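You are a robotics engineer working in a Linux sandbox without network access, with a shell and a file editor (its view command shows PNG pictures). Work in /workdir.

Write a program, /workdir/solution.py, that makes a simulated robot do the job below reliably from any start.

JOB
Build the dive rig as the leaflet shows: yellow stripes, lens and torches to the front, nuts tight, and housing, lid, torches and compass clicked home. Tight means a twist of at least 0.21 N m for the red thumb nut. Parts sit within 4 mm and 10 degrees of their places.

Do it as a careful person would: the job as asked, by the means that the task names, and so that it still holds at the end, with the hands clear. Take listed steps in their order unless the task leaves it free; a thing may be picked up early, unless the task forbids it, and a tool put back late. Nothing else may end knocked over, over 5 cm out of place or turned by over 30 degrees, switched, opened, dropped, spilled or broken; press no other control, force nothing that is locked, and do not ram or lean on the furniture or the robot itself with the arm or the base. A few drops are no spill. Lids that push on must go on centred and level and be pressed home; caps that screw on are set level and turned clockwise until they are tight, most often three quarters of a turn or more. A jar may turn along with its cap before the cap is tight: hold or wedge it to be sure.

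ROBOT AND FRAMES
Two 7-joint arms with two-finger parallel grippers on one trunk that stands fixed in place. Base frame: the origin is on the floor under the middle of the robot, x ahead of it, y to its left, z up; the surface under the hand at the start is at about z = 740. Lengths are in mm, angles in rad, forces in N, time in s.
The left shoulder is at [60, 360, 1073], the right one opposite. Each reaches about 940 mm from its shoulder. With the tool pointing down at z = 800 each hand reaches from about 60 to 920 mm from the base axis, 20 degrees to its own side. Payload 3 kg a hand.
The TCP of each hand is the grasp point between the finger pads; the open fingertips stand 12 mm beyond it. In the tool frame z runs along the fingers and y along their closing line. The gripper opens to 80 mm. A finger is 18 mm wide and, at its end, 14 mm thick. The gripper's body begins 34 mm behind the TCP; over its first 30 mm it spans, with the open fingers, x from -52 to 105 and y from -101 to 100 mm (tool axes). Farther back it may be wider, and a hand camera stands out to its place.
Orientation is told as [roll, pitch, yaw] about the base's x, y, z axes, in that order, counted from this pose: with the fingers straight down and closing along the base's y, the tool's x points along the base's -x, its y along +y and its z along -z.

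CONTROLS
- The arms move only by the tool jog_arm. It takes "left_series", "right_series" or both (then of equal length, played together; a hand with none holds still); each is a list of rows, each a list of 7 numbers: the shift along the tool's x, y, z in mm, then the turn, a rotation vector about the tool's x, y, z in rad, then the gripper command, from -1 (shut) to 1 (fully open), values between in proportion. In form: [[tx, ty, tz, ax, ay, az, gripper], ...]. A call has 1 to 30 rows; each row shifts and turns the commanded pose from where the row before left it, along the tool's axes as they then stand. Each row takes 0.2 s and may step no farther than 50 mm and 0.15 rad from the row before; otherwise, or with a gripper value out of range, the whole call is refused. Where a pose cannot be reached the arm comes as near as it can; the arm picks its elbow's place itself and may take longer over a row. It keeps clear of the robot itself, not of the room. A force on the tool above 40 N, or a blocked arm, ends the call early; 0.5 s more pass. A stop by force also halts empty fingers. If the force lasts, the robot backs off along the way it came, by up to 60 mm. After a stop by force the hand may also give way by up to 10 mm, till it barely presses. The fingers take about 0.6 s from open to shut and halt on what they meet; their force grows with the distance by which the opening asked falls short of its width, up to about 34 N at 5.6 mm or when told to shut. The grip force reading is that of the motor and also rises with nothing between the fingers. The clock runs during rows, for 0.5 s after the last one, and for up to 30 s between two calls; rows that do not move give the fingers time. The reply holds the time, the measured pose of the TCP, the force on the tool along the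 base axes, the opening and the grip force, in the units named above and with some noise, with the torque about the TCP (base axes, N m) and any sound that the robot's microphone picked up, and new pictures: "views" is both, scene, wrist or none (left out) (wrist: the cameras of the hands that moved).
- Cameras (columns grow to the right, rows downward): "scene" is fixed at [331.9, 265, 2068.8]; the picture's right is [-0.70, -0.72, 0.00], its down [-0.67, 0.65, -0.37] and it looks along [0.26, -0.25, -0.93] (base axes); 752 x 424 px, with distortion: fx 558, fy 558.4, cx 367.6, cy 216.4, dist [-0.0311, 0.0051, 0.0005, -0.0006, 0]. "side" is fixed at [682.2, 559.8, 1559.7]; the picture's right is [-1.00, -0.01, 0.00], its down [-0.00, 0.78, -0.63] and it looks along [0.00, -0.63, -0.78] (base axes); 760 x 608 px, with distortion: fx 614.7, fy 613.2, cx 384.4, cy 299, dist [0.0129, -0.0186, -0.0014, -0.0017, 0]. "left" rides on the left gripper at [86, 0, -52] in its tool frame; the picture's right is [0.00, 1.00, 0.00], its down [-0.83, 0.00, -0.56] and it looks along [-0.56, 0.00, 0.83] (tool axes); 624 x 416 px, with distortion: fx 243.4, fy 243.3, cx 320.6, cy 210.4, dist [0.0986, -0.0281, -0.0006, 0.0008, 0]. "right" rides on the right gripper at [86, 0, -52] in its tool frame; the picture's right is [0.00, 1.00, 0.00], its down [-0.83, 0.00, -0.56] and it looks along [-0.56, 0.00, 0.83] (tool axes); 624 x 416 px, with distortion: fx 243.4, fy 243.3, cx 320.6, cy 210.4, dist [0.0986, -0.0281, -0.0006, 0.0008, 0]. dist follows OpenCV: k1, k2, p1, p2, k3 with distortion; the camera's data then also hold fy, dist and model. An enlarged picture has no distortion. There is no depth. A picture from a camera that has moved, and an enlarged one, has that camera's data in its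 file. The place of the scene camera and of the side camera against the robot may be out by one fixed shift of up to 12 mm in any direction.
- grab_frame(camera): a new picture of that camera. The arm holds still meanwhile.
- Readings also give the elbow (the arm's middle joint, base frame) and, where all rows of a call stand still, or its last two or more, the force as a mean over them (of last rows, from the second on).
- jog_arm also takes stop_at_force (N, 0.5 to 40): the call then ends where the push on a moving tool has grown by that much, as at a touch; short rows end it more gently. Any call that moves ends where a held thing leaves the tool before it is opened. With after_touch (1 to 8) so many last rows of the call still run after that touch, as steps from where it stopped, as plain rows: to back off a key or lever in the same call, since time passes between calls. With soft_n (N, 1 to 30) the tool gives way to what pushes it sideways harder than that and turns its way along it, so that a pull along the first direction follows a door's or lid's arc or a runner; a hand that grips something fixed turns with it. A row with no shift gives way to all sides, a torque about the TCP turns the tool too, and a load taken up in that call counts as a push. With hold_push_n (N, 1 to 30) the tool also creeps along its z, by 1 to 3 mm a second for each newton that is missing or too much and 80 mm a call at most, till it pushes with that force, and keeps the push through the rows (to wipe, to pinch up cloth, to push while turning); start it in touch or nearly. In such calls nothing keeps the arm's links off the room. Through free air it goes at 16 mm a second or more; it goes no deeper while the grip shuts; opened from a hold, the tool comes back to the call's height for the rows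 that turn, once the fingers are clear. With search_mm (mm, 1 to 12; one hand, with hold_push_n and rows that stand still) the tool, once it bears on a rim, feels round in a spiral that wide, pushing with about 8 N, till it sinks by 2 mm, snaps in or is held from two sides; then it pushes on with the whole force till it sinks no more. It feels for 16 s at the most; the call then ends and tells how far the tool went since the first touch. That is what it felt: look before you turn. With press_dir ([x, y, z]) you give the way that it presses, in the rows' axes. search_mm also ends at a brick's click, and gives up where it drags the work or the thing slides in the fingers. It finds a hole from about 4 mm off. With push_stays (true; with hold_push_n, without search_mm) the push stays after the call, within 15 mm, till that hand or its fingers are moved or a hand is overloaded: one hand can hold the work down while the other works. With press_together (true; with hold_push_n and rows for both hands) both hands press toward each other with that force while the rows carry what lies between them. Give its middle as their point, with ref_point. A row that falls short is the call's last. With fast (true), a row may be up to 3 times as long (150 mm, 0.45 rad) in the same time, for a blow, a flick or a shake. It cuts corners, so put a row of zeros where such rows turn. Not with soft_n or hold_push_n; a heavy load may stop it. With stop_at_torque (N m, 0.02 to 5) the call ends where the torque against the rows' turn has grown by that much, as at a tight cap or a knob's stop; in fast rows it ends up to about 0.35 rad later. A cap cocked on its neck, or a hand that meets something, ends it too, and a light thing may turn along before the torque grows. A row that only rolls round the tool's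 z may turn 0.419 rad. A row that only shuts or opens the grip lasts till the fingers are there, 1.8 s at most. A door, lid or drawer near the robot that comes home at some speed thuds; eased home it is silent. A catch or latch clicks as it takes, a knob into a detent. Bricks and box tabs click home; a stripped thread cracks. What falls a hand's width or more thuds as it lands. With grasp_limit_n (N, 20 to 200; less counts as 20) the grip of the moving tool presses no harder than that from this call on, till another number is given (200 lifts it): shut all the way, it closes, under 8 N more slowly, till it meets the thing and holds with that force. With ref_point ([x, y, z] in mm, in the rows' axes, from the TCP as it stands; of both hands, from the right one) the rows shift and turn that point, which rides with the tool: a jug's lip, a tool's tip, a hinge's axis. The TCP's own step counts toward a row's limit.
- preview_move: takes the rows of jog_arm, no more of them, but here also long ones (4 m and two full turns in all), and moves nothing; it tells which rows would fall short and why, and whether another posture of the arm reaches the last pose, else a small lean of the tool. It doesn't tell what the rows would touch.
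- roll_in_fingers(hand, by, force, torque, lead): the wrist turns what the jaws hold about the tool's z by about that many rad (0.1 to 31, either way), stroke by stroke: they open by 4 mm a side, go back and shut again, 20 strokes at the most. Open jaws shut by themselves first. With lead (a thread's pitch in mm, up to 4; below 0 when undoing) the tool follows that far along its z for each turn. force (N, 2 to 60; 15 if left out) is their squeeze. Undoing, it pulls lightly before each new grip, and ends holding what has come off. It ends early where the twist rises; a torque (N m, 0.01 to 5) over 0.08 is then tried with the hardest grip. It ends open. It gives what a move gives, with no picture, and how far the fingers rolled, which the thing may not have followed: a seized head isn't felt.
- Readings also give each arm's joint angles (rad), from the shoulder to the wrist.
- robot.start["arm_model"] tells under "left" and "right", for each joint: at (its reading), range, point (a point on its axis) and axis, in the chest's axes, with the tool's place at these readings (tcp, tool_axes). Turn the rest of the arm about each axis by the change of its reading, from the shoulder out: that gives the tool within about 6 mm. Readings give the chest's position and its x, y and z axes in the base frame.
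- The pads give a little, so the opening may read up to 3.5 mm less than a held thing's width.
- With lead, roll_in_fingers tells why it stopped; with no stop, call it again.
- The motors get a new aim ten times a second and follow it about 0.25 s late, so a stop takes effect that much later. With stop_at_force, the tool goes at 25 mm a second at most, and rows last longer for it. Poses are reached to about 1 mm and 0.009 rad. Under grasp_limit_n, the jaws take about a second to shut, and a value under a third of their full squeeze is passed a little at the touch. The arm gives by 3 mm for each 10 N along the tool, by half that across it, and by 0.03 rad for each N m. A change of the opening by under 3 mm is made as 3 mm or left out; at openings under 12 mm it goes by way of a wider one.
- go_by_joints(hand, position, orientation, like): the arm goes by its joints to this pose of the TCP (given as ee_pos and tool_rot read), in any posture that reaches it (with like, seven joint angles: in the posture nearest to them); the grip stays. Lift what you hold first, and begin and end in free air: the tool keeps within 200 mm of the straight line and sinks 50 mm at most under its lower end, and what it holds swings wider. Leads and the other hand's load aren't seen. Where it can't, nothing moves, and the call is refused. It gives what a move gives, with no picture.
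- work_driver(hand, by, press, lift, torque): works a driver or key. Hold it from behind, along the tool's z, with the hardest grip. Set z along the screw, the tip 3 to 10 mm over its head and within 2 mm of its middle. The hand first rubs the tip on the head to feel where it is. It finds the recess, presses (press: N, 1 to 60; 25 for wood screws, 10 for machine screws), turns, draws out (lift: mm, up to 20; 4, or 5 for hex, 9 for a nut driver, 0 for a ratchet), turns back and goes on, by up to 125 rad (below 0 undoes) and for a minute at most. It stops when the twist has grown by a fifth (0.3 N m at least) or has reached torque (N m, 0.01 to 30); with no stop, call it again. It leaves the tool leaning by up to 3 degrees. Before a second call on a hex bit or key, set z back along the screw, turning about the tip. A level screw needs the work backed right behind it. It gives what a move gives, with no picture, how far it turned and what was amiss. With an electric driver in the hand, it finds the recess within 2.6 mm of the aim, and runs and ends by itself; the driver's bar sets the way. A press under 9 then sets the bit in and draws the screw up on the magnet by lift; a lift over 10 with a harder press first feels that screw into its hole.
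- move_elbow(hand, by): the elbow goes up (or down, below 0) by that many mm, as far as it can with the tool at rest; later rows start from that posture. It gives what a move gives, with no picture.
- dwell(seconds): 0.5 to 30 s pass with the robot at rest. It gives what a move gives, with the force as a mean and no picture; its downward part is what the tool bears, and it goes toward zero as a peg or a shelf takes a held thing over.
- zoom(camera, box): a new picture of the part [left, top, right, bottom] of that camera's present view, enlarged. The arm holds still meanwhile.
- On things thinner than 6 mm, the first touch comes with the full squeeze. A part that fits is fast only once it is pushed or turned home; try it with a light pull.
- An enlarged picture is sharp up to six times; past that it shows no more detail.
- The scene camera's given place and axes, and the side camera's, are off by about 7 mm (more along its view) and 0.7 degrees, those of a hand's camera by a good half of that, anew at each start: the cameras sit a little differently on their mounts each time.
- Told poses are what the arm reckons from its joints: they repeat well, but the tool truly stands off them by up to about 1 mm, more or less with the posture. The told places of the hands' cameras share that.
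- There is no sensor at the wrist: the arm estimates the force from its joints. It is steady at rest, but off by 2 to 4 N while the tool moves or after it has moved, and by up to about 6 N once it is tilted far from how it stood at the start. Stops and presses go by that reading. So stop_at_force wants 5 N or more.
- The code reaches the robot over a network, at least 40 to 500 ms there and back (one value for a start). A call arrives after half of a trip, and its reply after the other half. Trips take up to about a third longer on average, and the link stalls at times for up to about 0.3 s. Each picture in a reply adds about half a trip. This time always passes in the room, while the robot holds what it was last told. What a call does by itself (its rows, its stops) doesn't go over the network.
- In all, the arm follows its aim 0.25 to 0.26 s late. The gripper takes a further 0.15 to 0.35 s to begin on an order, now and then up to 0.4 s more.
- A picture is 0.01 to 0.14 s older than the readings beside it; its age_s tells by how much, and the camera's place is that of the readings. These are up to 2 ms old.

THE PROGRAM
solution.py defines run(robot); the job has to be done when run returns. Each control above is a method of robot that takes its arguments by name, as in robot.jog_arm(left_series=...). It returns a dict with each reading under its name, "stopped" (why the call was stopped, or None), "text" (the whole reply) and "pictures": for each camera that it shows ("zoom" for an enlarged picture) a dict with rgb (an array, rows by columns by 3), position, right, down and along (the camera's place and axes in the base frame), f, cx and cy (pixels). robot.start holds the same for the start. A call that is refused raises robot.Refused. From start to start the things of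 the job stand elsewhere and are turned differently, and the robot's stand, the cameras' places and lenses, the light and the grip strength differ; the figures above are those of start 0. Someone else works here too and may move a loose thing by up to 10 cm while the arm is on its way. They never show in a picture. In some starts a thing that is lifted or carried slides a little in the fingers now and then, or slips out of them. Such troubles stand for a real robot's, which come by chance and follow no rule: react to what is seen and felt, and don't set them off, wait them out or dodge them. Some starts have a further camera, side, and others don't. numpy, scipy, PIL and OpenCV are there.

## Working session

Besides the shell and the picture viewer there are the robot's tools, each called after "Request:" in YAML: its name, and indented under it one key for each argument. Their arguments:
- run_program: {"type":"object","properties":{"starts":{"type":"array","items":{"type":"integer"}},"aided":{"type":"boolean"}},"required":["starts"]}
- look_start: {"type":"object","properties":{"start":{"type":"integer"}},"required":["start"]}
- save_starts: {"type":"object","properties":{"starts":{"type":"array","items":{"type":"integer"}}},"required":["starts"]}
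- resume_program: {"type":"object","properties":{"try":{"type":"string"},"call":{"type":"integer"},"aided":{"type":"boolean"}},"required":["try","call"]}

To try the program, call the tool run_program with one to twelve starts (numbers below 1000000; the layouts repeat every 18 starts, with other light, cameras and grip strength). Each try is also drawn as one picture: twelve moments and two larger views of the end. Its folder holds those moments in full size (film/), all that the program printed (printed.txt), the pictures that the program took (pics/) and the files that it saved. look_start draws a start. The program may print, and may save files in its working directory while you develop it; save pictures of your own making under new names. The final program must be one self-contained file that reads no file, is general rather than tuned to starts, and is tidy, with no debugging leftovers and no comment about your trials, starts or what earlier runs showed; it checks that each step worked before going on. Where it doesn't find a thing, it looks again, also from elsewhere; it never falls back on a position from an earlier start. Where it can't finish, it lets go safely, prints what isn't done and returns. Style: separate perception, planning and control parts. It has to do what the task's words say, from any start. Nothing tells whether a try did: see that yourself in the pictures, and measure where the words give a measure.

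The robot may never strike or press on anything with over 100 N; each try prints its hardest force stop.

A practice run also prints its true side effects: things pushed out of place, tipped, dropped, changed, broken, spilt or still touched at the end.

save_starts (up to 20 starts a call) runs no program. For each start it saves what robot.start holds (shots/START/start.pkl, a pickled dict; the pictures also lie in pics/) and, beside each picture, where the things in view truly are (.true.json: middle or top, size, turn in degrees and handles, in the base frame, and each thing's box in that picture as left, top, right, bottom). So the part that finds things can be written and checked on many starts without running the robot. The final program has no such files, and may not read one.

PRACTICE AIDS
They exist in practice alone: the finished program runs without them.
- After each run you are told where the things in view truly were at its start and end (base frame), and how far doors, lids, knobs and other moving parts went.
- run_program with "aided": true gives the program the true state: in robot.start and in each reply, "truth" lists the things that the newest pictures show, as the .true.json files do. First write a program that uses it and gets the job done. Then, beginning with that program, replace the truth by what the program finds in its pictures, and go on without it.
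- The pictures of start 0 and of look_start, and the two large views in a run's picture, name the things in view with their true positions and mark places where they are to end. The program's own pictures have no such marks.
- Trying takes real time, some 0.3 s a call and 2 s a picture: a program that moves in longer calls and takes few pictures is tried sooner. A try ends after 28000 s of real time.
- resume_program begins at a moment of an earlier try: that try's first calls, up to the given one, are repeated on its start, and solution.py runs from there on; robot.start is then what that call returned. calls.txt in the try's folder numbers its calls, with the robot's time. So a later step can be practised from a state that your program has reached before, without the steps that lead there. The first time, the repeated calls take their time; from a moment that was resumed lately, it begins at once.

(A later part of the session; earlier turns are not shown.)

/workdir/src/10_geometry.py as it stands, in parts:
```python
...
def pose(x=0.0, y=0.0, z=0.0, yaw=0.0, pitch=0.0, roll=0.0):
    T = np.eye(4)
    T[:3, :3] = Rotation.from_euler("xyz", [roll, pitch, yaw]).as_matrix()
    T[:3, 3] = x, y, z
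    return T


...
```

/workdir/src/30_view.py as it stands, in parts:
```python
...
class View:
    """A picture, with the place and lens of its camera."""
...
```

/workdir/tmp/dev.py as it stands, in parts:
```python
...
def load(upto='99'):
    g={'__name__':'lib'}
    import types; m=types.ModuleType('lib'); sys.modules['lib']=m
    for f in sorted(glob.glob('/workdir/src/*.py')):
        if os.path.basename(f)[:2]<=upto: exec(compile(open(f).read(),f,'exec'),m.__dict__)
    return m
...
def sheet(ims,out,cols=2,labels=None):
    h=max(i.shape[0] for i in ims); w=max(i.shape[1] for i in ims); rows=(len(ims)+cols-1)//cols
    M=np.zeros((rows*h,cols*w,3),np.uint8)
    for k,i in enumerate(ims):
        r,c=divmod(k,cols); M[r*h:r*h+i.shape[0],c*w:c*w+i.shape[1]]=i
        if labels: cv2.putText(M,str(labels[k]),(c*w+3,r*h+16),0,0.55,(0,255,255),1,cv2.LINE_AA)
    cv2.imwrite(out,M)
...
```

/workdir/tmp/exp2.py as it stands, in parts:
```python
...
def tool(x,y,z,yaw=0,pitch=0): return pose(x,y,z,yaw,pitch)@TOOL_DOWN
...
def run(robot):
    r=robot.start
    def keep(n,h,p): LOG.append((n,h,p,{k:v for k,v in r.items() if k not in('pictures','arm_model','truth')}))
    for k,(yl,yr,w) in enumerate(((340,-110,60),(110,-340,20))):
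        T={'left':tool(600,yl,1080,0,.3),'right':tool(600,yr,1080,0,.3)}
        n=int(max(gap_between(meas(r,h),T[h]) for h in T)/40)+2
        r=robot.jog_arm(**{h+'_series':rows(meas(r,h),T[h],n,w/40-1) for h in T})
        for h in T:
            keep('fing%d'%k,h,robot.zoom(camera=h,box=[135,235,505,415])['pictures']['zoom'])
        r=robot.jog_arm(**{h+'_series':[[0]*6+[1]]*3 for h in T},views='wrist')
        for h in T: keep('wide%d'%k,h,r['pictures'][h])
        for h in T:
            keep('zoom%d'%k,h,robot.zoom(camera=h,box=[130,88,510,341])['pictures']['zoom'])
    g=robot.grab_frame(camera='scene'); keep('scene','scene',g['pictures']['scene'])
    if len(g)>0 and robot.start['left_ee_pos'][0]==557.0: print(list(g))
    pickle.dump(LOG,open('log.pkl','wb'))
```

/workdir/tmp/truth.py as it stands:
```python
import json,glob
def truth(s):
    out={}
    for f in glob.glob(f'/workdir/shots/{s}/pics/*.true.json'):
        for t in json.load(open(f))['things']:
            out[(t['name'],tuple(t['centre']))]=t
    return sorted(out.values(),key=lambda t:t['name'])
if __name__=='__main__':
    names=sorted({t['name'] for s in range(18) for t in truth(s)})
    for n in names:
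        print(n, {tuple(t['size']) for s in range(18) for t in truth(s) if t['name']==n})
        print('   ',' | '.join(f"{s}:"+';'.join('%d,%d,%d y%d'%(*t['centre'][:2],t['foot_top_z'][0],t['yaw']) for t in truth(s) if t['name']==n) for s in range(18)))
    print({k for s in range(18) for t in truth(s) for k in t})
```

View /workdir/tmp/m1.png

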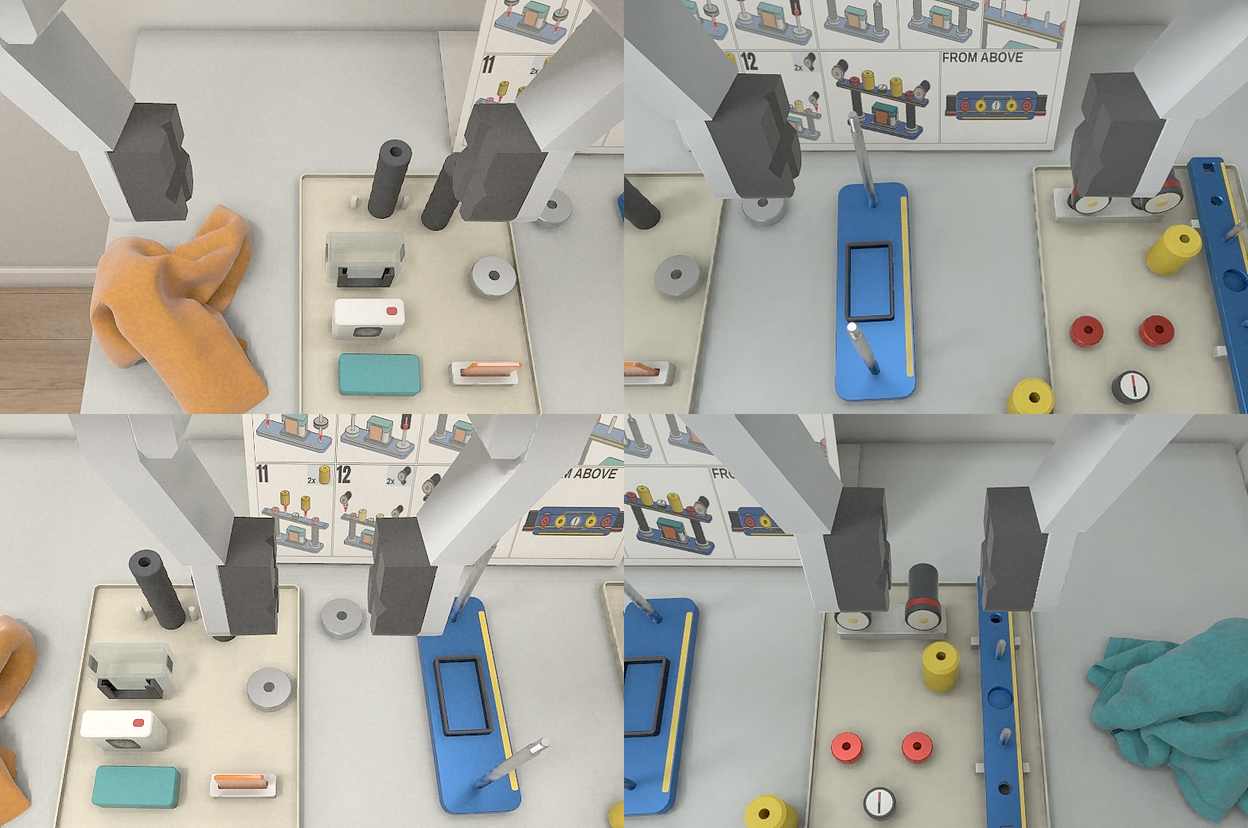

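```bash
cd /workdir; python - <<'EOF'
import sys; sys.path.insert(0,'tmp')
from truth import truth
for s in range(18):
    T=truth(s); f=lambda k:';'.join('%d,%d,%d y%d'%(*t['centre'][:2],t['foot_top_z'][0],t['yaw']) for t in T if k in t['name'])
    print(s,'base',f('base'),'| bar',f('top bar'),'| cam',f('camera'),'| lid',f(' lid'),'| hous',f('rig housing'),'| torch',f('torch'))
EOF
python - <<'EOF'
s=open('/workdir/tmp/exp2.py').read()
s=s.replace("(340,-110,60),(110,-340,20)","(330,-110,60),(110,-330,20)").replace("tool(600,yl,1080,0,.3)","tool(660,yl,1080,0,.22)").replace("tool(600,yr,1080,0,.3)","tool(660,yr,1080,0,.22)")
s=s.replace("box=[130,88,510,341]","box=[165,90,475,296]").replace("    if len(g)>0 and robot.start['left_ee_pos'][0]==557.0: print(list(g))\n","")
open('/workdir/tmp/exp2.py','w').write(s)
EOF
cat src/00*.py src/10*.py tmp/exp2.py > solution.py
```

```text
0 base 729,-49,740 y3 | bar 723,-407,754 y0 | cam 685,285,744 y-90 | lid 634,274,744 y89 | hous 748,285,744 y-90 | torch 819,-263,748 y-90;819,-331,748 y-90
1 base 728,23,740 y-179 | bar 723,-357,754 y0 | cam 866,118,740 y92 | lid 627,346,744 y-92 | hous 752,342,744 y-92 | torch 819,-213,748 y-90;819,-281,748 y-90
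2 base 643,-13,740 y-135 | bar 653,-399,740 y-9 | cam 641,344,744 y92 | lid 573,335,744 y-90 | hous 698,335,744 y-90 | torch 769,-213,748 y-90;769,-281,748 y-90
3 base 631,-19,740 y-4 | bar 673,-407,754 y0 | cam 626,294,744 y-89 | lid 564,293,744 y-89 | hous 689,295,744 y-89 | torch 769,-263,748 y-90;769,-331,748 y-90
4 base 625,-5,740 y51 | bar 626,-407,743 y-1 | cam 763,133,740 y-93 | lid 575,345,744 y-92 | hous 700,341,744 y-92 | torch 766,-216,748 y-88;768,-284,748 y-88
5 base 694,55,740 y-20 | bar 727,-313,754 y3 | cam 696,387,744 y-90 | lid 634,387,744 y-90 | hous 759,387,744 y-90 | torch 816,-165,748 y-87;819,-233,748 y-87
6 base 717,-74,740 y-93 | bar 723,-407,754 y0 | cam 694,295,744 y-91 | lid 632,296,744 y-91 | hous 757,295,744 y-91 | torch 819,-263,748 y-90;819,-331,748 y-90
7 base 670,39,740 y23 | bar 673,-357,754 y0 | cam 639,340,744 y-92 | lid 577,342,744 y-92 | hous 720,316,744 y-89 | torch 769,-213,748 y-90;769,-281,748 y-90
8 base 640,-55,740 y-172 | bar 705,-496,743 y175 | cam 635,235,744 y-90 | lid 573,235,744 y-90 | hous 698,235,744 y-90 | torch 769,-313,748 y-90;769,-381,748 y-90
9 base 620,-4,740 y-16 | bar 715,-358,754 y-176 | cam 789,222,744 y88 | lid 573,335,744 y-90 | hous 698,335,744 y-90 | torch 769,-213,748 y-90;769,-281,748 y-90
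10 base 673,-14,740 y-175 | bar 673,-357,754 y0 | cam 635,335,744 y-90 | lid 573,335,744 y-90 | hous 698,335,744 y-90 | torch 769,-213,748 y-90;769,-281,748 y-90
11 base 784,-72,740 y-19 | bar 806,-423,754 y12 | cam 724,233,744 y-98 | lid 673,285,744 y-90 | hous 798,285,744 y-90 | torch 869,-263,748 y-90;869,-331,748 y-90
12 base 715,86,740 y-89 | bar 723,-257,754 y0 | cam 833,316,744 y-174 | lid 625,444,744 y-90 | hous 751,443,744 y-90 | torch 819,-113,748 y-90;819,-181,748 y-90
13 base 685,10,740 y-1 | bar 723,-307,754 y0 | cam 685,385,744 y-90 | lid 623,385,744 y-90 | hous 748,385,744 y-90 | torch 819,-163,748 y-90;819,-231,748 y-90
14 base 675,-34,740 y-93 | bar 669,-451,747 y-178 | cam 755,73,740 y-88 | lid 587,297,744 y12 | hous 698,285,744 y-90 | torch 769,-266,748 y-88;771,-334,748 y-88
15 base 636,36,740 y-132 | bar 703,-362,754 y8 | cam 635,335,744 y-90 | lid 573,335,744 y-90 | hous 698,335,744 y-90 | torch 769,-213,748 y-90;769,-281,748 y-90
16 base 632,-27,740 y133 | bar 785,-372,742 y-174 | cam 635,335,744 y-90 | lid 573,335,744 y-90 | hous 698,335,744 y-90 | torch 769,-213,748 y-90;769,-281,748 y-90
17 base 617,-99,740 y152 | bar 673,-457,754 y0 | cam 633,195,744 y-79 | lid 573,235,744 y-90 | hous 698,235,744 y-90 | torch 769,-313,748 y-90;769,-381,748 y-90
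```

Request:
run_program:
  starts: [1,2,4,8,9,11,12,14,16,17]

```text
start 1: the program ran to its end; ended at 15 s after 13 calls; force stops 0; side effects: none; picture: runs/011_start1/film.png
truly, at the start (base frame, mm): blue rig base middle [728.0, 23.0, 805.0], turned -179.0 degrees; steel trim weight middle [810.0, 121.0, 746.0], turned -112.0 degrees; black hand grip middle [846.0, 307.0, 786.0], turned -148.0 degrees; steel trim weight middle [631.0, 123.0, 746.0], turned 47.0 degrees; black hand grip middle [709.0, 161.0, 782.0], turned -122.0 degrees; white rig camera middle [866.0, 118.0, 762.0], turned 92.0 degrees; orange slide filter middle [635.0, 233.0, 766.0], turned -92.0 degrees; blue top bar middle [723.0, -357.0, 771.0], turned 0.0 degrees; yellow float middle [686.0, -146.0, 762.0], turned 51.0 degrees; yellow float middle [741.0, -275.0, 766.0], turned -90.0 degrees; open-top rig housing middle [752.0, 342.0, 763.0], turned -92.0 degrees; teal housing lid middle [627.0, 346.0, 752.0], turned -92.0 degrees; red thumb nut middle [673.0, -207.0, 752.0], turned -90.0 degrees; red thumb nut middle [673.0, -275.0, 752.0], turned -90.0 degrees; black dive torch middle [819.0, -213.0, 779.0], turned -90.0 degrees; black dive torch middle [819.0, -281.0, 779.0], turned -90.0 degrees
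truly, at the end (base frame, mm): blue rig base middle [728.0, 23.0, 805.0], turned -179.0 degrees; steel trim weight middle [810.0, 121.0, 746.0], turned -112.0 degrees; black hand grip middle [846.0, 307.0, 786.0], turned -148.0 degrees; steel trim weight middle [631.0, 123.0, 746.0], turned 47.0 degrees; black hand grip middle [709.0, 161.0, 782.0], turned -122.0 degrees; white rig camera middle [866.0, 118.0, 762.0], turned 92.0 degrees; orange slide filter middle [635.0, 233.0, 766.0], turned -92.0 degrees; blue top bar middle [723.0, -357.0, 771.0], turned 0.0 degrees; yellow float middle [686.0, -146.0, 762.0], turned 51.0 degrees; yellow float middle [741.0, -275.0, 766.0], turned -90.0 degrees; open-top rig housing middle [752.0, 342.0, 763.0], turned -92.0 degrees; teal housing lid middle [627.0, 346.0, 752.0], turned -92.0 degrees; red thumb nut middle [673.0, -207.0, 752.0], turned -90.0 degrees; red thumb nut middle [673.0, -275.0, 752.0], turned -90.0 degrees; black dive torch middle [819.0, -213.0, 779.0], turned -90.0 degrees; black dive torch middle [819.0, -281.0, 779.0], turned -90.0 degrees

start 2: the program ran to its end; ended at 12 s after 13 calls; force stops 0; side effects: none; picture: runs/011_start2/film.png
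truly, at the start (base frame, mm): blue rig base middle [643.0, -13.0, 805.0], turned -135.0 degrees; steel trim weight middle [773.0, 219.0, 750.0], turned -90.0 degrees; black hand grip middle [800.0, 334.0, 786.0], turned -51.0 degrees; steel trim weight middle [684.0, 205.0, 750.0], turned -67.0 degrees; black hand grip middle [681.0, 136.0, 782.0], turned -9.0 degrees; white rig camera middle [641.0, 344.0, 766.0], turned 92.0 degrees; orange slide filter middle [585.0, 223.0, 766.0], turned -90.0 degrees; blue top bar middle [653.0, -399.0, 768.0], turned -9.0 degrees; yellow float middle [691.0, -207.0, 766.0], turned -90.0 degrees; yellow float middle [691.0, -275.0, 766.0], turned -90.0 degrees; open-top rig housing middle [698.0, 335.0, 763.0], turned -90.0 degrees; teal housing lid middle [573.0, 335.0, 752.0], turned -90.0 degrees; red thumb nut middle [623.0, -207.0, 752.0], turned -90.0 degrees; red thumb nut middle [623.0, -275.0, 752.0], turned -90.0 degrees; black dive torch middle [769.0, -213.0, 779.0], turned -90.0 degrees; black dive torch middle [769.0, -281.0, 779.0], turned -90.0 degrees
truly, at the end (base frame, mm): blue rig base middle [643.0, -13.0, 805.0], turned -135.0 degrees; steel trim weight middle [773.0, 219.0, 750.0], turned -90.0 degrees; black hand grip middle [800.0, 334.0, 786.0], turned -51.0 degrees; steel trim weight middle [684.0, 205.0, 750.0], turned -67.0 degrees; black hand grip middle [681.0, 136.0, 782.0], turned -9.0 degrees; white rig camera middle [641.0, 344.0, 766.0], turned 92.0 degrees; orange slide filter middle [585.0, 223.0, 766.0], turned -90.0 degrees; blue top bar middle [653.0, -399.0, 768.0], turned -9.0 degrees; yellow float middle [691.0, -207.0, 766.0], turned -90.0 degrees; yellow float middle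 [691.0, -275.0, 766.0], turned -90.0 degrees; open-top rig housing middle [698.0, 335.0, 763.0], turned -90.0 degrees; teal housing lid middle [573.0, 335.0, 752.0], turned -90.0 degrees; red thumb nut middle [623.0, -207.0, 752.0], turned -90.0 degrees; red thumb nut middle [623.0, -275.0, 752.0], turned -90.0 degrees; black dive torch middle [769.0, -213.0, 779.0], turned -90.0 degrees; black dive torch middle [769.0, -281.0, 779.0], turned -90.0 degrees

start 4: the program ran to its end; ended at 14 s after 13 calls; force stops 0; side effects: none; picture: runs/011_start4/film.png
truly, at the start (base frame, mm): blue rig base middle [625.0, -5.0, 805.0], turned 51.0 degrees; steel trim weight middle [771.0, 222.0, 750.0], turned -92.0 degrees; black hand grip middle [760.0, 343.0, 786.0], turned 22.0 degrees; steel trim weight middle [705.0, 225.0, 750.0], turned -92.0 degrees; black hand grip middle [649.0, 232.0, 786.0], turned 35.0 degrees; white rig camera middle [763.0, 133.0, 762.0], turned -93.0 degrees; orange slide filter middle [583.0, 233.0, 766.0], turned -92.0 degrees; blue top bar middle [626.0, -407.0, 767.0], turned -1.0 degrees; yellow float middle [798.0, -137.0, 762.0], turned -136.0 degrees; yellow float middle [686.0, -250.0, 766.0], turned -171.0 degrees; open-top rig housing middle [700.0, 341.0, 763.0], turned -92.0 degrees; teal housing lid middle [575.0, 345.0, 752.0], turned -92.0 degrees; red thumb nut middle [623.0, -205.0, 752.0], turned 14.0 degrees; red thumb nut middle [622.0, -283.0, 752.0], turned -88.0 degrees; black dive torch middle [766.0, -216.0, 779.0], turned -88.0 degrees; black dive torch middle [768.0, -284.0, 779.0], turned -88.0 degrees
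truly, at the end (base frame, mm): blue rig base middle [625.0, -5.0, 805.0], turned 51.0 degrees; steel trim weight middle [771.0, 222.0, 750.0], turned -92.0 degrees; black hand grip middle [760.0, 343.0, 786.0], turned 22.0 degrees; steel trim weight middle [705.0, 225.0, 750.0], turned -92.0 degrees; black hand grip middle [649.0, 232.0, 786.0], turned 35.0 degrees; white rig camera middle [763.0, 133.0, 762.0], turned -93.0 degrees; orange slide filter middle [583.0, 233.0, 766.0], turned -92.0 degrees; blue top bar middle [626.0, -407.0, 767.0], turned -1.0 degrees; yellow float middle [798.0, -137.0, 762.0], turned -136.0 degrees; yellow float middle [686.0, -250.0, 766.0], turned -171.0 degrees; open-top rig housing middle [700.0, 341.0, 763.0], turned -92.0 degrees; teal housing lid middle [575.0, 345.0, 752.0], turned -92.0 degrees; red thumb nut middle [623.0, -205.0, 752.0], turned 14.0 degrees; red thumb nut middle [622.0, -283.0, 752.0], turned -88.0 degrees; black dive torch middle [766.0, -216.0, 779.0], turned -88.0 degrees; black dive torch middle [768.0, -284.0, 779.0], turned -88.0 degrees

start 8: the program ran to its end; ended at 14 s after 13 calls; force stops 0; side effects: none; picture: runs/011_start8/film.png
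truly, at the start (base frame, mm): blue rig base middle [640.0, -55.0, 805.0], turned -172.0 degrees; steel trim weight middle [756.0, 108.0, 750.0], turned -40.0 degrees; black hand grip middle [777.0, 241.0, 786.0], turned -90.0 degrees; steel trim weight middle [644.0, 117.0, 750.0], turned -65.0 degrees; black hand grip middle [605.0, 39.0, 782.0], turned -76.0 degrees; white rig camera middle [635.0, 235.0, 766.0], turned -90.0 degrees; orange slide filter middle [585.0, 123.0, 766.0], turned -90.0 degrees; blue top bar middle [705.0, -496.0, 769.0], turned 175.0 degrees; yellow float middle [704.0, -343.0, 766.0], turned 49.0 degrees; yellow float middle [771.0, -226.0, 762.0], turned 110.0 degrees; open-top rig housing middle [698.0, 235.0, 763.0], turned -90.0 degrees; teal housing lid middle [573.0, 235.0, 752.0], turned -90.0 degrees; red thumb nut middle [623.0, -307.0, 752.0], turned -90.0 degrees; red thumb nut middle [637.0, -378.0, 752.0], turned 164.0 degrees; black dive torch middle [769.0, -313.0, 779.0], turned -90.0 degrees; black dive torch middle [769.0, -381.0, 779.0], turned -90.0 degrees
truly, at the end (base frame, mm): blue rig base middle [640.0, -55.0, 805.0], turned -172.0 degrees; steel trim weight middle [756.0, 108.0, 750.0], turned -40.0 degrees; black hand grip middle [777.0, 241.0, 786.0], turned -90.0 degrees; steel trim weight middle [644.0, 117.0, 750.0], turned -65.0 degrees; black hand grip middle [605.0, 39.0, 782.0], turned -76.0 degrees; white rig camera middle [635.0, 235.0, 766.0], turned -90.0 degrees; orange slide filter middle [585.0, 123.0, 766.0], turned -90.0 degrees; blue top bar middle [705.0, -496.0, 769.0], turned 175.0 degrees; yellow float middle [704.0, -343.0, 766.0], turned 49.0 degrees; yellow float middle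 [771.0, -226.0, 762.0], turned 110.0 degrees; open-top rig housing middle [698.0, 235.0, 763.0], turned -90.0 degrees; teal housing lid middle [573.0, 235.0, 752.0], turned -90.0 degrees; red thumb nut middle [623.0, -307.0, 752.0], turned -90.0 degrees; red thumb nut middle [637.0, -378.0, 752.0], turned 164.0 degrees; black dive torch middle [769.0, -313.0, 779.0], turned -90.0 degrees; black dive torch middle [769.0, -381.0, 779.0], turned -90.0 degrees

start 9: the program ran to its end; ended at 9 s after 13 calls; force stops 0; side effects: none; picture: runs/011_start9/film.png
truly, at the start (base frame, mm): blue rig base middle [620.0, -4.0, 805.0], turned -16.0 degrees; steel trim weight middle [561.0, 147.0, 746.0], turned 176.0 degrees; black hand grip middle [641.0, 251.0, 786.0], turned 58.0 degrees; steel trim weight middle [703.0, 241.0, 750.0], turned -91.0 degrees; black hand grip middle [738.0, 134.0, 782.0], turned -120.0 degrees; white rig camera middle [789.0, 222.0, 766.0], turned 88.0 degrees; orange slide filter middle [585.0, 223.0, 766.0], turned -90.0 degrees; blue top bar middle [715.0, -358.0, 771.0], turned -176.0 degrees; yellow float middle [604.0, -129.0, 762.0], turned -160.0 degrees; yellow float middle [699.0, -255.0, 766.0], turned -135.0 degrees; open-top rig housing middle [698.0, 335.0, 763.0], turned -90.0 degrees; teal housing lid middle [573.0, 335.0, 752.0], turned -90.0 degrees; red thumb nut middle [623.0, -207.0, 752.0], turned -90.0 degrees; red thumb nut middle [623.0, -275.0, 752.0], turned -90.0 degrees; black dive torch middle [769.0, -213.0, 779.0], turned -90.0 degrees; black dive torch middle [769.0, -281.0, 779.0], turned -90.0 degrees
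truly, at the end (base frame, mm): blue rig base middle [620.0, -4.0, 805.0], turned -16.0 degrees; steel trim weight middle [561.0, 147.0, 746.0], turned 176.0 degrees; black hand grip middle [641.0, 251.0, 786.0], turned 58.0 degrees; steel trim weight middle [703.0, 241.0, 750.0], turned -91.0 degrees; black hand grip middle [738.0, 134.0, 782.0], turned -120.0 degrees; white rig camera middle [789.0, 222.0, 766.0], turned 88.0 degrees; orange slide filter middle [585.0, 223.0, 766.0], turned -90.0 degrees; blue top bar middle [715.0, -358.0, 771.0], turned -176.0 degrees; yellow float middle [604.0, -129.0, 762.0], turned -160.0 degrees; yellow float middle [699.0, -255.0, 766.0], turned -135.0 degrees; open-top rig housing middle [698.0, 335.0, 763.0], turned -90.0 degrees; teal housing lid middle [573.0, 335.0, 752.0], turned -90.0 degrees; red thumb nut middle [623.0, -207.0, 752.0], turned -90.0 degrees; red thumb nut middle [623.0, -275.0, 752.0], turned -90.0 degrees; black dive torch middle [769.0, -213.0, 779.0], turned -90.0 degrees; black dive torch middle [769.0, -281.0, 779.0], turned -90.0 degrees

start 11: the program ran to its end; ended at 16 s after 13 calls; force stops 0; side effects: none; picture: runs/011_start11/film.png
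truly, at the start (base frame, mm): blue rig base middle [784.0, -72.0, 805.0], turned -19.0 degrees; steel trim weight middle [775.0, 84.0, 746.0], turned -36.0 degrees; black hand grip middle [693.0, 104.0, 782.0], turned -125.0 degrees; steel trim weight middle [816.0, 178.0, 750.0], turned 131.0 degrees; black hand grip middle [877.0, 235.0, 786.0], turned -90.0 degrees; white rig camera middle [724.0, 233.0, 766.0], turned -98.0 degrees; orange slide filter middle [685.0, 173.0, 766.0], turned -90.0 degrees; blue top bar middle [806.0, -423.0, 771.0], turned 12.0 degrees; yellow float middle [755.0, -199.0, 762.0], turned -93.0 degrees; yellow float middle [801.0, -317.0, 766.0], turned -57.0 degrees; open-top rig housing middle [798.0, 285.0, 763.0], turned -90.0 degrees; teal housing lid middle [673.0, 285.0, 752.0], turned -90.0 degrees; red thumb nut middle [740.0, -254.0, 752.0], turned 109.0 degrees; red thumb nut middle [723.0, -325.0, 752.0], turned -90.0 degrees; black dive torch middle [869.0, -263.0, 779.0], turned -90.0 degrees; black dive torch middle [869.0, -331.0, 779.0], turned -90.0 degrees
truly, at the end (base frame, mm): blue rig base middle [784.0, -72.0, 805.0], turned -19.0 degrees; steel trim weight middle [775.0, 84.0, 746.0], turned -36.0 degrees; black hand grip middle [693.0, 104.0, 782.0], turned -125.0 degrees; steel trim weight middle [816.0, 178.0, 750.0], turned 131.0 degrees; black hand grip middle [877.0, 235.0, 786.0], turned -90.0 degrees; white rig camera middle [724.0, 233.0, 766.0], turned -98.0 degrees; orange slide filter middle [685.0, 173.0, 766.0], turned -90.0 degrees; blue top bar middle [806.0, -423.0, 771.0], turned 12.0 degrees; yellow float middle [755.0, -199.0, 762.0], turned -93.0 degrees; yellow float middle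 [801.0, -317.0, 766.0], turned -57.0 degrees; open-top rig housing middle [798.0, 285.0, 763.0], turned -90.0 degrees; teal housing lid middle [673.0, 285.0, 752.0], turned -90.0 degrees; red thumb nut middle [740.0, -254.0, 752.0], turned 109.0 degrees; red thumb nut middle [723.0, -325.0, 752.0], turned -90.0 degrees; black dive torch middle [869.0, -263.0, 779.0], turned -90.0 degrees; black dive torch middle [869.0, -331.0, 779.0], turned -90.0 degrees

start 12: the program ran to its end; ended at 11 s after 13 calls; force stops 0; side effects: none; picture: runs/011_start12/film.png
truly, at the start (base frame, mm): blue rig base middle [715.0, 86.0, 805.0], turned -89.0 degrees; steel trim weight middle [603.0, 245.0, 746.0], turned 23.0 degrees; black hand grip middle [829.0, 449.0, 786.0], turned -90.0 degrees; steel trim weight middle [750.0, 344.0, 750.0], turned -23.0 degrees; black hand grip middle [821.0, 371.0, 786.0], turned -3.0 degrees; white rig camera middle [833.0, 316.0, 766.0], turned -174.0 degrees; orange slide filter middle [636.0, 332.0, 766.0], turned -90.0 degrees; blue top bar middle [723.0, -257.0, 771.0], turned 0.0 degrees; yellow float middle [741.0, -107.0, 766.0], turned -90.0 degrees; yellow float middle [741.0, -175.0, 766.0], turned -90.0 degrees; open-top rig housing middle [751.0, 443.0, 763.0], turned -90.0 degrees; teal housing lid middle [625.0, 444.0, 752.0], turned -90.0 degrees; red thumb nut middle [665.0, -101.0, 752.0], turned -75.0 degrees; red thumb nut middle [673.0, -175.0, 752.0], turned -90.0 degrees; black dive torch middle [819.0, -113.0, 779.0], turned -90.0 degrees; black dive torch middle [819.0, -181.0, 779.0], turned -90.0 degrees
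truly, at the end (base frame, mm): blue rig base middle [715.0, 86.0, 805.0], turned -89.0 degrees; steel trim weight middle [603.0, 245.0, 746.0], turned 23.0 degrees; black hand grip middle [829.0, 449.0, 786.0], turned -90.0 degrees; steel trim weight middle [750.0, 344.0, 750.0], turned -23.0 degrees; black hand grip middle [821.0, 371.0, 786.0], turned -3.0 degrees; white rig camera middle [833.0, 316.0, 766.0], turned -174.0 degrees; orange slide filter middle [636.0, 332.0, 766.0], turned -90.0 degrees; blue top bar middle [723.0, -257.0, 771.0], turned 0.0 degrees; yellow float middle [741.0, -107.0, 766.0], turned -90.0 degrees; yellow float middle [741.0, -175.0, 766.0], turned -90.0 degrees; open-top rig housing middle [751.0, 443.0, 763.0], turned -90.0 degrees; teal housing lid middle [625.0, 444.0, 752.0], turned -90.0 degrees; red thumb nut middle [665.0, -101.0, 752.0], turned -75.0 degrees; red thumb nut middle [673.0, -175.0, 752.0], turned -90.0 degrees; black dive torch middle [819.0, -113.0, 779.0], turned -90.0 degrees; black dive torch middle [819.0, -181.0, 779.0], turned -90.0 degrees

start 14: the program ran to its end; ended at 13 s after 13 calls; force stops 0; side effects: none; picture: runs/011_start14/film.png
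truly, at the start (base frame, mm): blue rig base middle [675.0, -34.0, 805.0], turned -93.0 degrees; steel trim weight middle [773.0, 169.0, 750.0], turned -90.0 degrees; black hand grip middle [777.0, 291.0, 786.0], turned -90.0 degrees; steel trim weight middle [702.0, 149.0, 750.0], turned 153.0 degrees; black hand grip middle [635.0, 239.0, 786.0], turned -5.0 degrees; white rig camera middle [755.0, 73.0, 762.0], turned -88.0 degrees; orange slide filter middle [585.0, 173.0, 766.0], turned -90.0 degrees; blue top bar middle [669.0, -451.0, 769.0], turned -178.0 degrees; yellow float middle [782.0, -192.0, 762.0], turned 68.0 degrees; yellow float middle [707.0, -366.0, 766.0], turned -3.0 degrees; open-top rig housing middle [698.0, 285.0, 763.0], turned -90.0 degrees; teal housing lid middle [587.0, 297.0, 752.0], turned 12.0 degrees; red thumb nut middle [623.0, -264.0, 752.0], turned -88.0 degrees; red thumb nut middle [625.0, -332.0, 752.0], turned -88.0 degrees; black dive torch middle [769.0, -266.0, 779.0], turned -88.0 degrees; black dive torch middle [771.0, -334.0, 779.0], turned -88.0 degrees
truly, at the end (base frame, mm): blue rig base middle [675.0, -34.0, 805.0], turned -93.0 degrees; steel trim weight middle [773.0, 169.0, 750.0], turned -90.0 degrees; black hand grip middle [777.0, 291.0, 786.0], turned -90.0 degrees; steel trim weight middle [702.0, 149.0, 750.0], turned 153.0 degrees; black hand grip middle [635.0, 239.0, 786.0], turned -5.0 degrees; white rig camera middle [755.0, 73.0, 762.0], turned -88.0 degrees; orange slide filter middle [585.0, 173.0, 766.0], turned -90.0 degrees; blue top bar middle [669.0, -451.0, 769.0], turned -178.0 degrees; yellow float middle [782.0, -192.0, 762.0], turned 68.0 degrees; yellow float middle [707.0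, -366.0, 766.0], turned -3.0 degrees; open-top rig housing middle [698.0, 285.0, 763.0], turned -90.0 degrees; teal housing lid middle [587.0, 297.0, 752.0], turned 12.0 degrees; red thumb nut middle [623.0, -264.0, 752.0], turned -88.0 degrees; red thumb nut middle [625.0, -332.0, 752.0], turned -88.0 degrees; black dive torch middle [769.0, -266.0, 779.0], turned -88.0 degrees; black dive torch middle [771.0, -334.0, 779.0], turned -88.0 degrees

start 16: the program ran to its end; ended at 13 s after 13 calls; force stops 0; side effects: none; picture: runs/011_start16/film.png
truly, at the start (base frame, mm): blue rig base middle [632.0, -27.0, 805.0], turned 133.0 degrees; steel trim weight middle [617.0, 144.0, 746.0], turned 69.0 degrees; black hand grip middle [717.0, 241.0, 786.0], turned 111.0 degrees; steel trim weight middle [645.0, 243.0, 750.0], turned -73.0 degrees; black hand grip middle [760.0, 321.0, 786.0], turned 143.0 degrees; white rig camera middle [635.0, 335.0, 766.0], turned -90.0 degrees; orange slide filter middle [585.0, 223.0, 766.0], turned -90.0 degrees; blue top bar middle [785.0, -372.0, 769.0], turned -174.0 degrees; yellow float middle [691.0, -207.0, 766.0], turned -90.0 degrees; yellow float middle [699.0, -293.0, 766.0], turned 112.0 degrees; open-top rig housing middle [698.0, 335.0, 763.0], turned -90.0 degrees; teal housing lid middle [573.0, 335.0, 752.0], turned -90.0 degrees; red thumb nut middle [623.0, -207.0, 752.0], turned -90.0 degrees; red thumb nut middle [623.0, -275.0, 752.0], turned -90.0 degrees; black dive torch middle [769.0, -213.0, 779.0], turned -90.0 degrees; black dive torch middle [769.0, -281.0, 779.0], turned -90.0 degrees
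truly, at the end (base frame, mm): blue rig base middle [632.0, -27.0, 805.0], turned 133.0 degrees; steel trim weight middle [617.0, 144.0, 746.0], turned 69.0 degrees; black hand grip middle [717.0, 241.0, 786.0], turned 111.0 degrees; steel trim weight middle [645.0, 243.0, 750.0], turned -73.0 degrees; black hand grip middle [760.0, 321.0, 786.0], turned 143.0 degrees; white rig camera middle [635.0, 335.0, 766.0], turned -90.0 degrees; orange slide filter middle [585.0, 223.0, 766.0], turned -90.0 degrees; blue top bar middle [785.0, -372.0, 769.0], turned -174.0 degrees; yellow float middle [691.0, -207.0, 766.0], turned -90.0 degrees; yellow float middle [699.0, -293.0, 766.0], turned 112.0 degrees; open-top rig housing middle [698.0, 335.0, 763.0], turned -90.0 degrees; teal housing lid middle [573.0, 335.0, 752.0], turned -90.0 degrees; red thumb nut middle [623.0, -207.0, 752.0], turned -90.0 degrees; red thumb nut middle [623.0, -275.0, 752.0], turned -90.0 degrees; black dive torch middle [769.0, -213.0, 779.0], turned -90.0 degrees; black dive torch middle [769.0, -281.0, 779.0], turned -90.0 degrees

start 17: the program ran to its end; ended at 10 s after 13 calls; force stops 0; side effects: none; picture: runs/011_start17/film.png
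truly, at the start (base frame, mm): blue rig base middle [617.0, -99.0, 805.0], turned 152.0 degrees; steel trim weight middle [588.0, 40.0, 746.0], turned -75.0 degrees; black hand grip middle [777.0, 241.0, 786.0], turned -90.0 degrees; steel trim weight middle [785.0, 25.0, 746.0], turned -178.0 degrees; black hand grip middle [699.0, 159.0, 786.0], turned -127.0 degrees; white rig camera middle [633.0, 195.0, 766.0], turned -79.0 degrees; orange slide filter middle [585.0, 123.0, 766.0], turned -90.0 degrees; blue top bar middle [673.0, -457.0, 771.0], turned 0.0 degrees; yellow float middle [607.0, -235.0, 762.0], turned -52.0 degrees; yellow float middle [684.0, -354.0, 766.0], turned -142.0 degrees; open-top rig housing middle [698.0, 235.0, 763.0], turned -90.0 degrees; teal housing lid middle [573.0, 235.0, 752.0], turned -90.0 degrees; red thumb nut middle [623.0, -307.0, 752.0], turned -90.0 degrees; red thumb nut middle [623.0, -375.0, 752.0], turned -90.0 degrees; black dive torch middle [769.0, -313.0, 779.0], turned -90.0 degrees; black dive torch middle [769.0, -381.0, 779.0], turned -90.0 degrees
truly, at the end (base frame, mm): blue rig base middle [617.0, -99.0, 805.0], turned 152.0 degrees; steel trim weight middle [588.0, 40.0, 746.0], turned -75.0 degrees; black hand grip middle [777.0, 241.0, 786.0], turned -90.0 degrees; steel trim weight middle [785.0, 25.0, 746.0], turned -178.0 degrees; black hand grip middle [699.0, 159.0, 786.0], turned -127.0 degrees; white rig camera middle [633.0, 195.0, 766.0], turned -79.0 degrees; orange slide filter middle [585.0, 123.0, 766.0], turned -90.0 degrees; blue top bar middle [673.0, -457.0, 771.0], turned 0.0 degrees; yellow float middle [607.0, -235.0, 762.0], turned -52.0 degrees; yellow float middle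 [684.0, -354.0, 766.0], turned -142.0 degrees; open-top rig housing middle [698.0, 235.0, 763.0], turned -90.0 degrees; teal housing lid middle [573.0, 235.0, 752.0], turned -90.0 degrees; red thumb nut middle [623.0, -307.0, 752.0], turned -90.0 degrees; red thumb nut middle [623.0, -375.0, 752.0], turned -90.0 degrees; black dive torch middle [769.0, -313.0, 779.0], turned -90.0 degrees; black dive torch middle [769.0, -381.0, 779.0], turned -90.0 degrees
```

```bash
cd /workdir; cat > tmp/t7.py <<'EOF'
import sys; sys.path.insert(0,'tmp')
from dev import *
ims=[];lab=[]
for s in [1,2,4,8,9,11,12,14,16,17]:
    L=pickle.load(open(f'runs/011_start{s}/log.pkl','rb'))
    for n,h,p,r in L:
        if (n,h)==('wide1','left') or (n,h)==('zoom1','right'): ims.append(cv2.resize(p['rgb'][::-1,::-1,::-1],None,fx=.75,fy=.75,interpolation=cv2.INTER_AREA)); lab.append(s)
sheet(ims,'tmp/m1.png',cols=4,labels=lab)
EOF
python tmp/t7.py
```

```text
(no output)
```

View /workdir/tmp/m1.png

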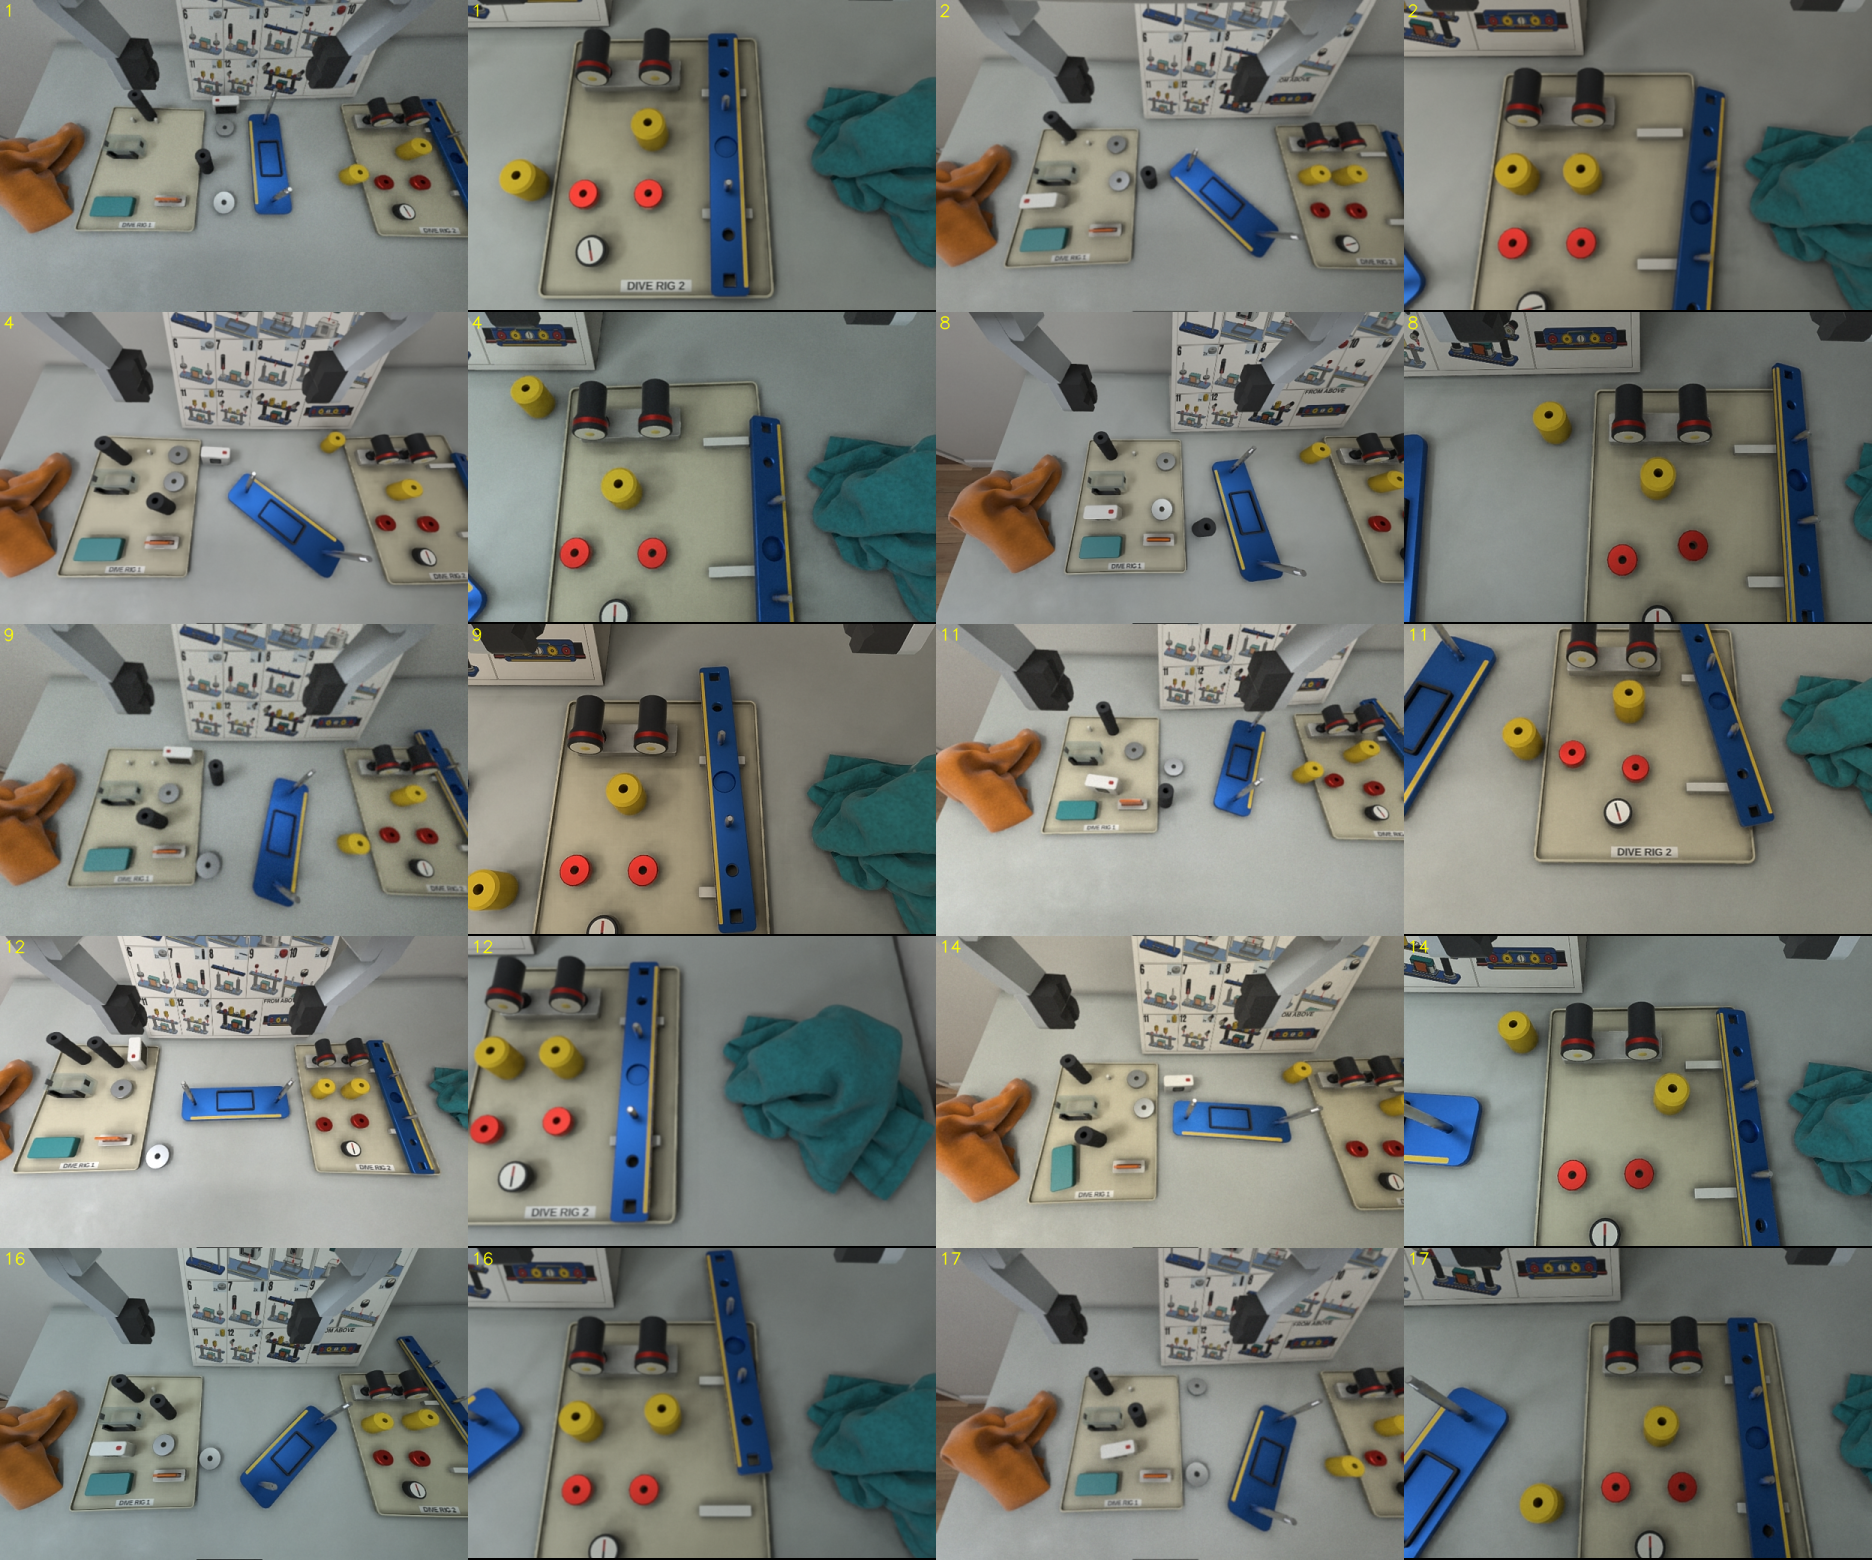

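```bash
cd /workdir; cat > tmp/t7.py <<'EOF'
import sys; sys.path.insert(0,'tmp')
from dev import *
L=pickle.load(open('runs/010_start0/log.pkl','rb'))
ims=[]
for n,h,p,r in L:
    if h=='right' and n=='fing0': im=p['rgb'][200:414,0:200]
    elif h=='right' and n=='fing1': im=p['rgb'][200:414,80:280]
    else: continue
    ims.append(cv2.resize((255*(im[:,:,::-1]/255.)**.55).astype(np.uint8),None,fx=3.5,fy=3.5,interpolation=cv2.INTER_CUBIC))
sheet(ims,'tmp/m1.png',cols=2)
EOF
python tmp/t7.py
```

```text
(no output)
```

View /workdir/tmp/m1.png

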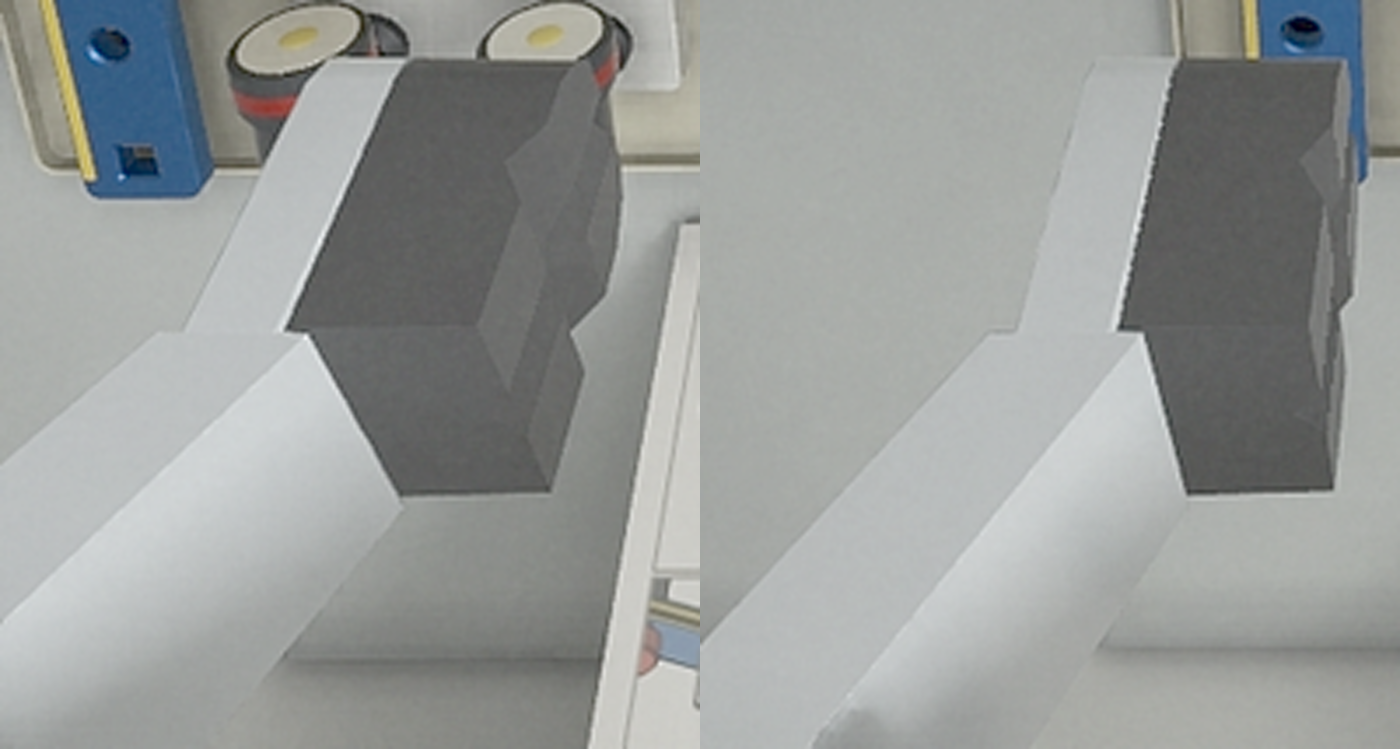

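```bash
cd /workdir; cat > tmp/t8.py <<'EOF'
import sys; sys.path.insert(0,'tmp')
from dev import *
from scipy.optimize import least_squares
MOUNT=pose(86.4,0,-52,pi/2,0,-0.5975)
cal=pickle.load(open('tmp/cal0b.pkl','rb'))
L=pickle.load(open('runs/010_start0/log.pkl','rb'))
V={n:(View(p),r['right_width']) for n,h,p,r in L if h=='right' and n[:4]=='fing'}
Cam=MOUNT@cal['right']
def onx(name,uv,x):
    v,w=V[name]; uv=np.array(uv,float)
    if name=='fing1': uv[0]+=-700+80*3.5
    uv=(uv+.5)/3.5-.5+[0,200]
    d=Cam[:3,:3]@np.r_[(uv-v.centre)/v.focal,1]; P=Cam[:3,3]+d*(x-Cam[0,3])/d[0]
    return P*[1,-1,1]-[0,w/2,0]
for nm,a,b,x in [('A',(407,58),(1180,58),9),('B',(286,329),(1119,329),9),('F',(307,334),(1143,333),8.6),('D',(401,496),(1186,495),-9),('G',(551,491),(1334,490),-9),('H',(584,373),(1346,370),-9),('E',(162,332),(990,332),8.6),('tipin',(592,58),(1343,59),9),('lo',(0,464),(700,642),8.6),('ln',(0,622),(850,695),8.6),('lf',(290,650),(1105,645),-8.6),('lf0',(403,509),(1187,508),-8.6)]:
    print(nm,onx('fing0',a,x).round(2),onx('fing1',b,x).round(2))
EOF
python tmp/t8.py
```

```text
A [ 9.    9.15 10.87] [ 9.    9.09 10.85]
B [ 9.    9.22 -4.5 ] [ 9.    9.23 -4.53]
F [ 8.6   8.3  -4.54] [ 8.6   8.12 -4.51]
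D [-9.    8.35 -4.35] [-9.    8.21 -4.32]
G [-9.    0.11 -4.1 ] [-9.    0.01 -4.08]
H [-9.    0.06  2.26] [-9.   -0.06  2.41]
E [ 8.6  15.42 -4.43] [ 8.6  15.61 -4.46]
tipin [ 9.   -1.42 10.86] [ 9.   -0.24 10.78]
lo [  8.6   19.74 -10.39] [  8.6   24.02 -17.29]
ln [  8.6   16.03 -16.55] [  8.6   17.08 -19.13]
lf [ -8.6   11.13 -11.7 ] [ -8.6   11.03 -11.51]
lf0 [-8.6   7.83 -5.16] [-8.6   7.96 -5.14]
```

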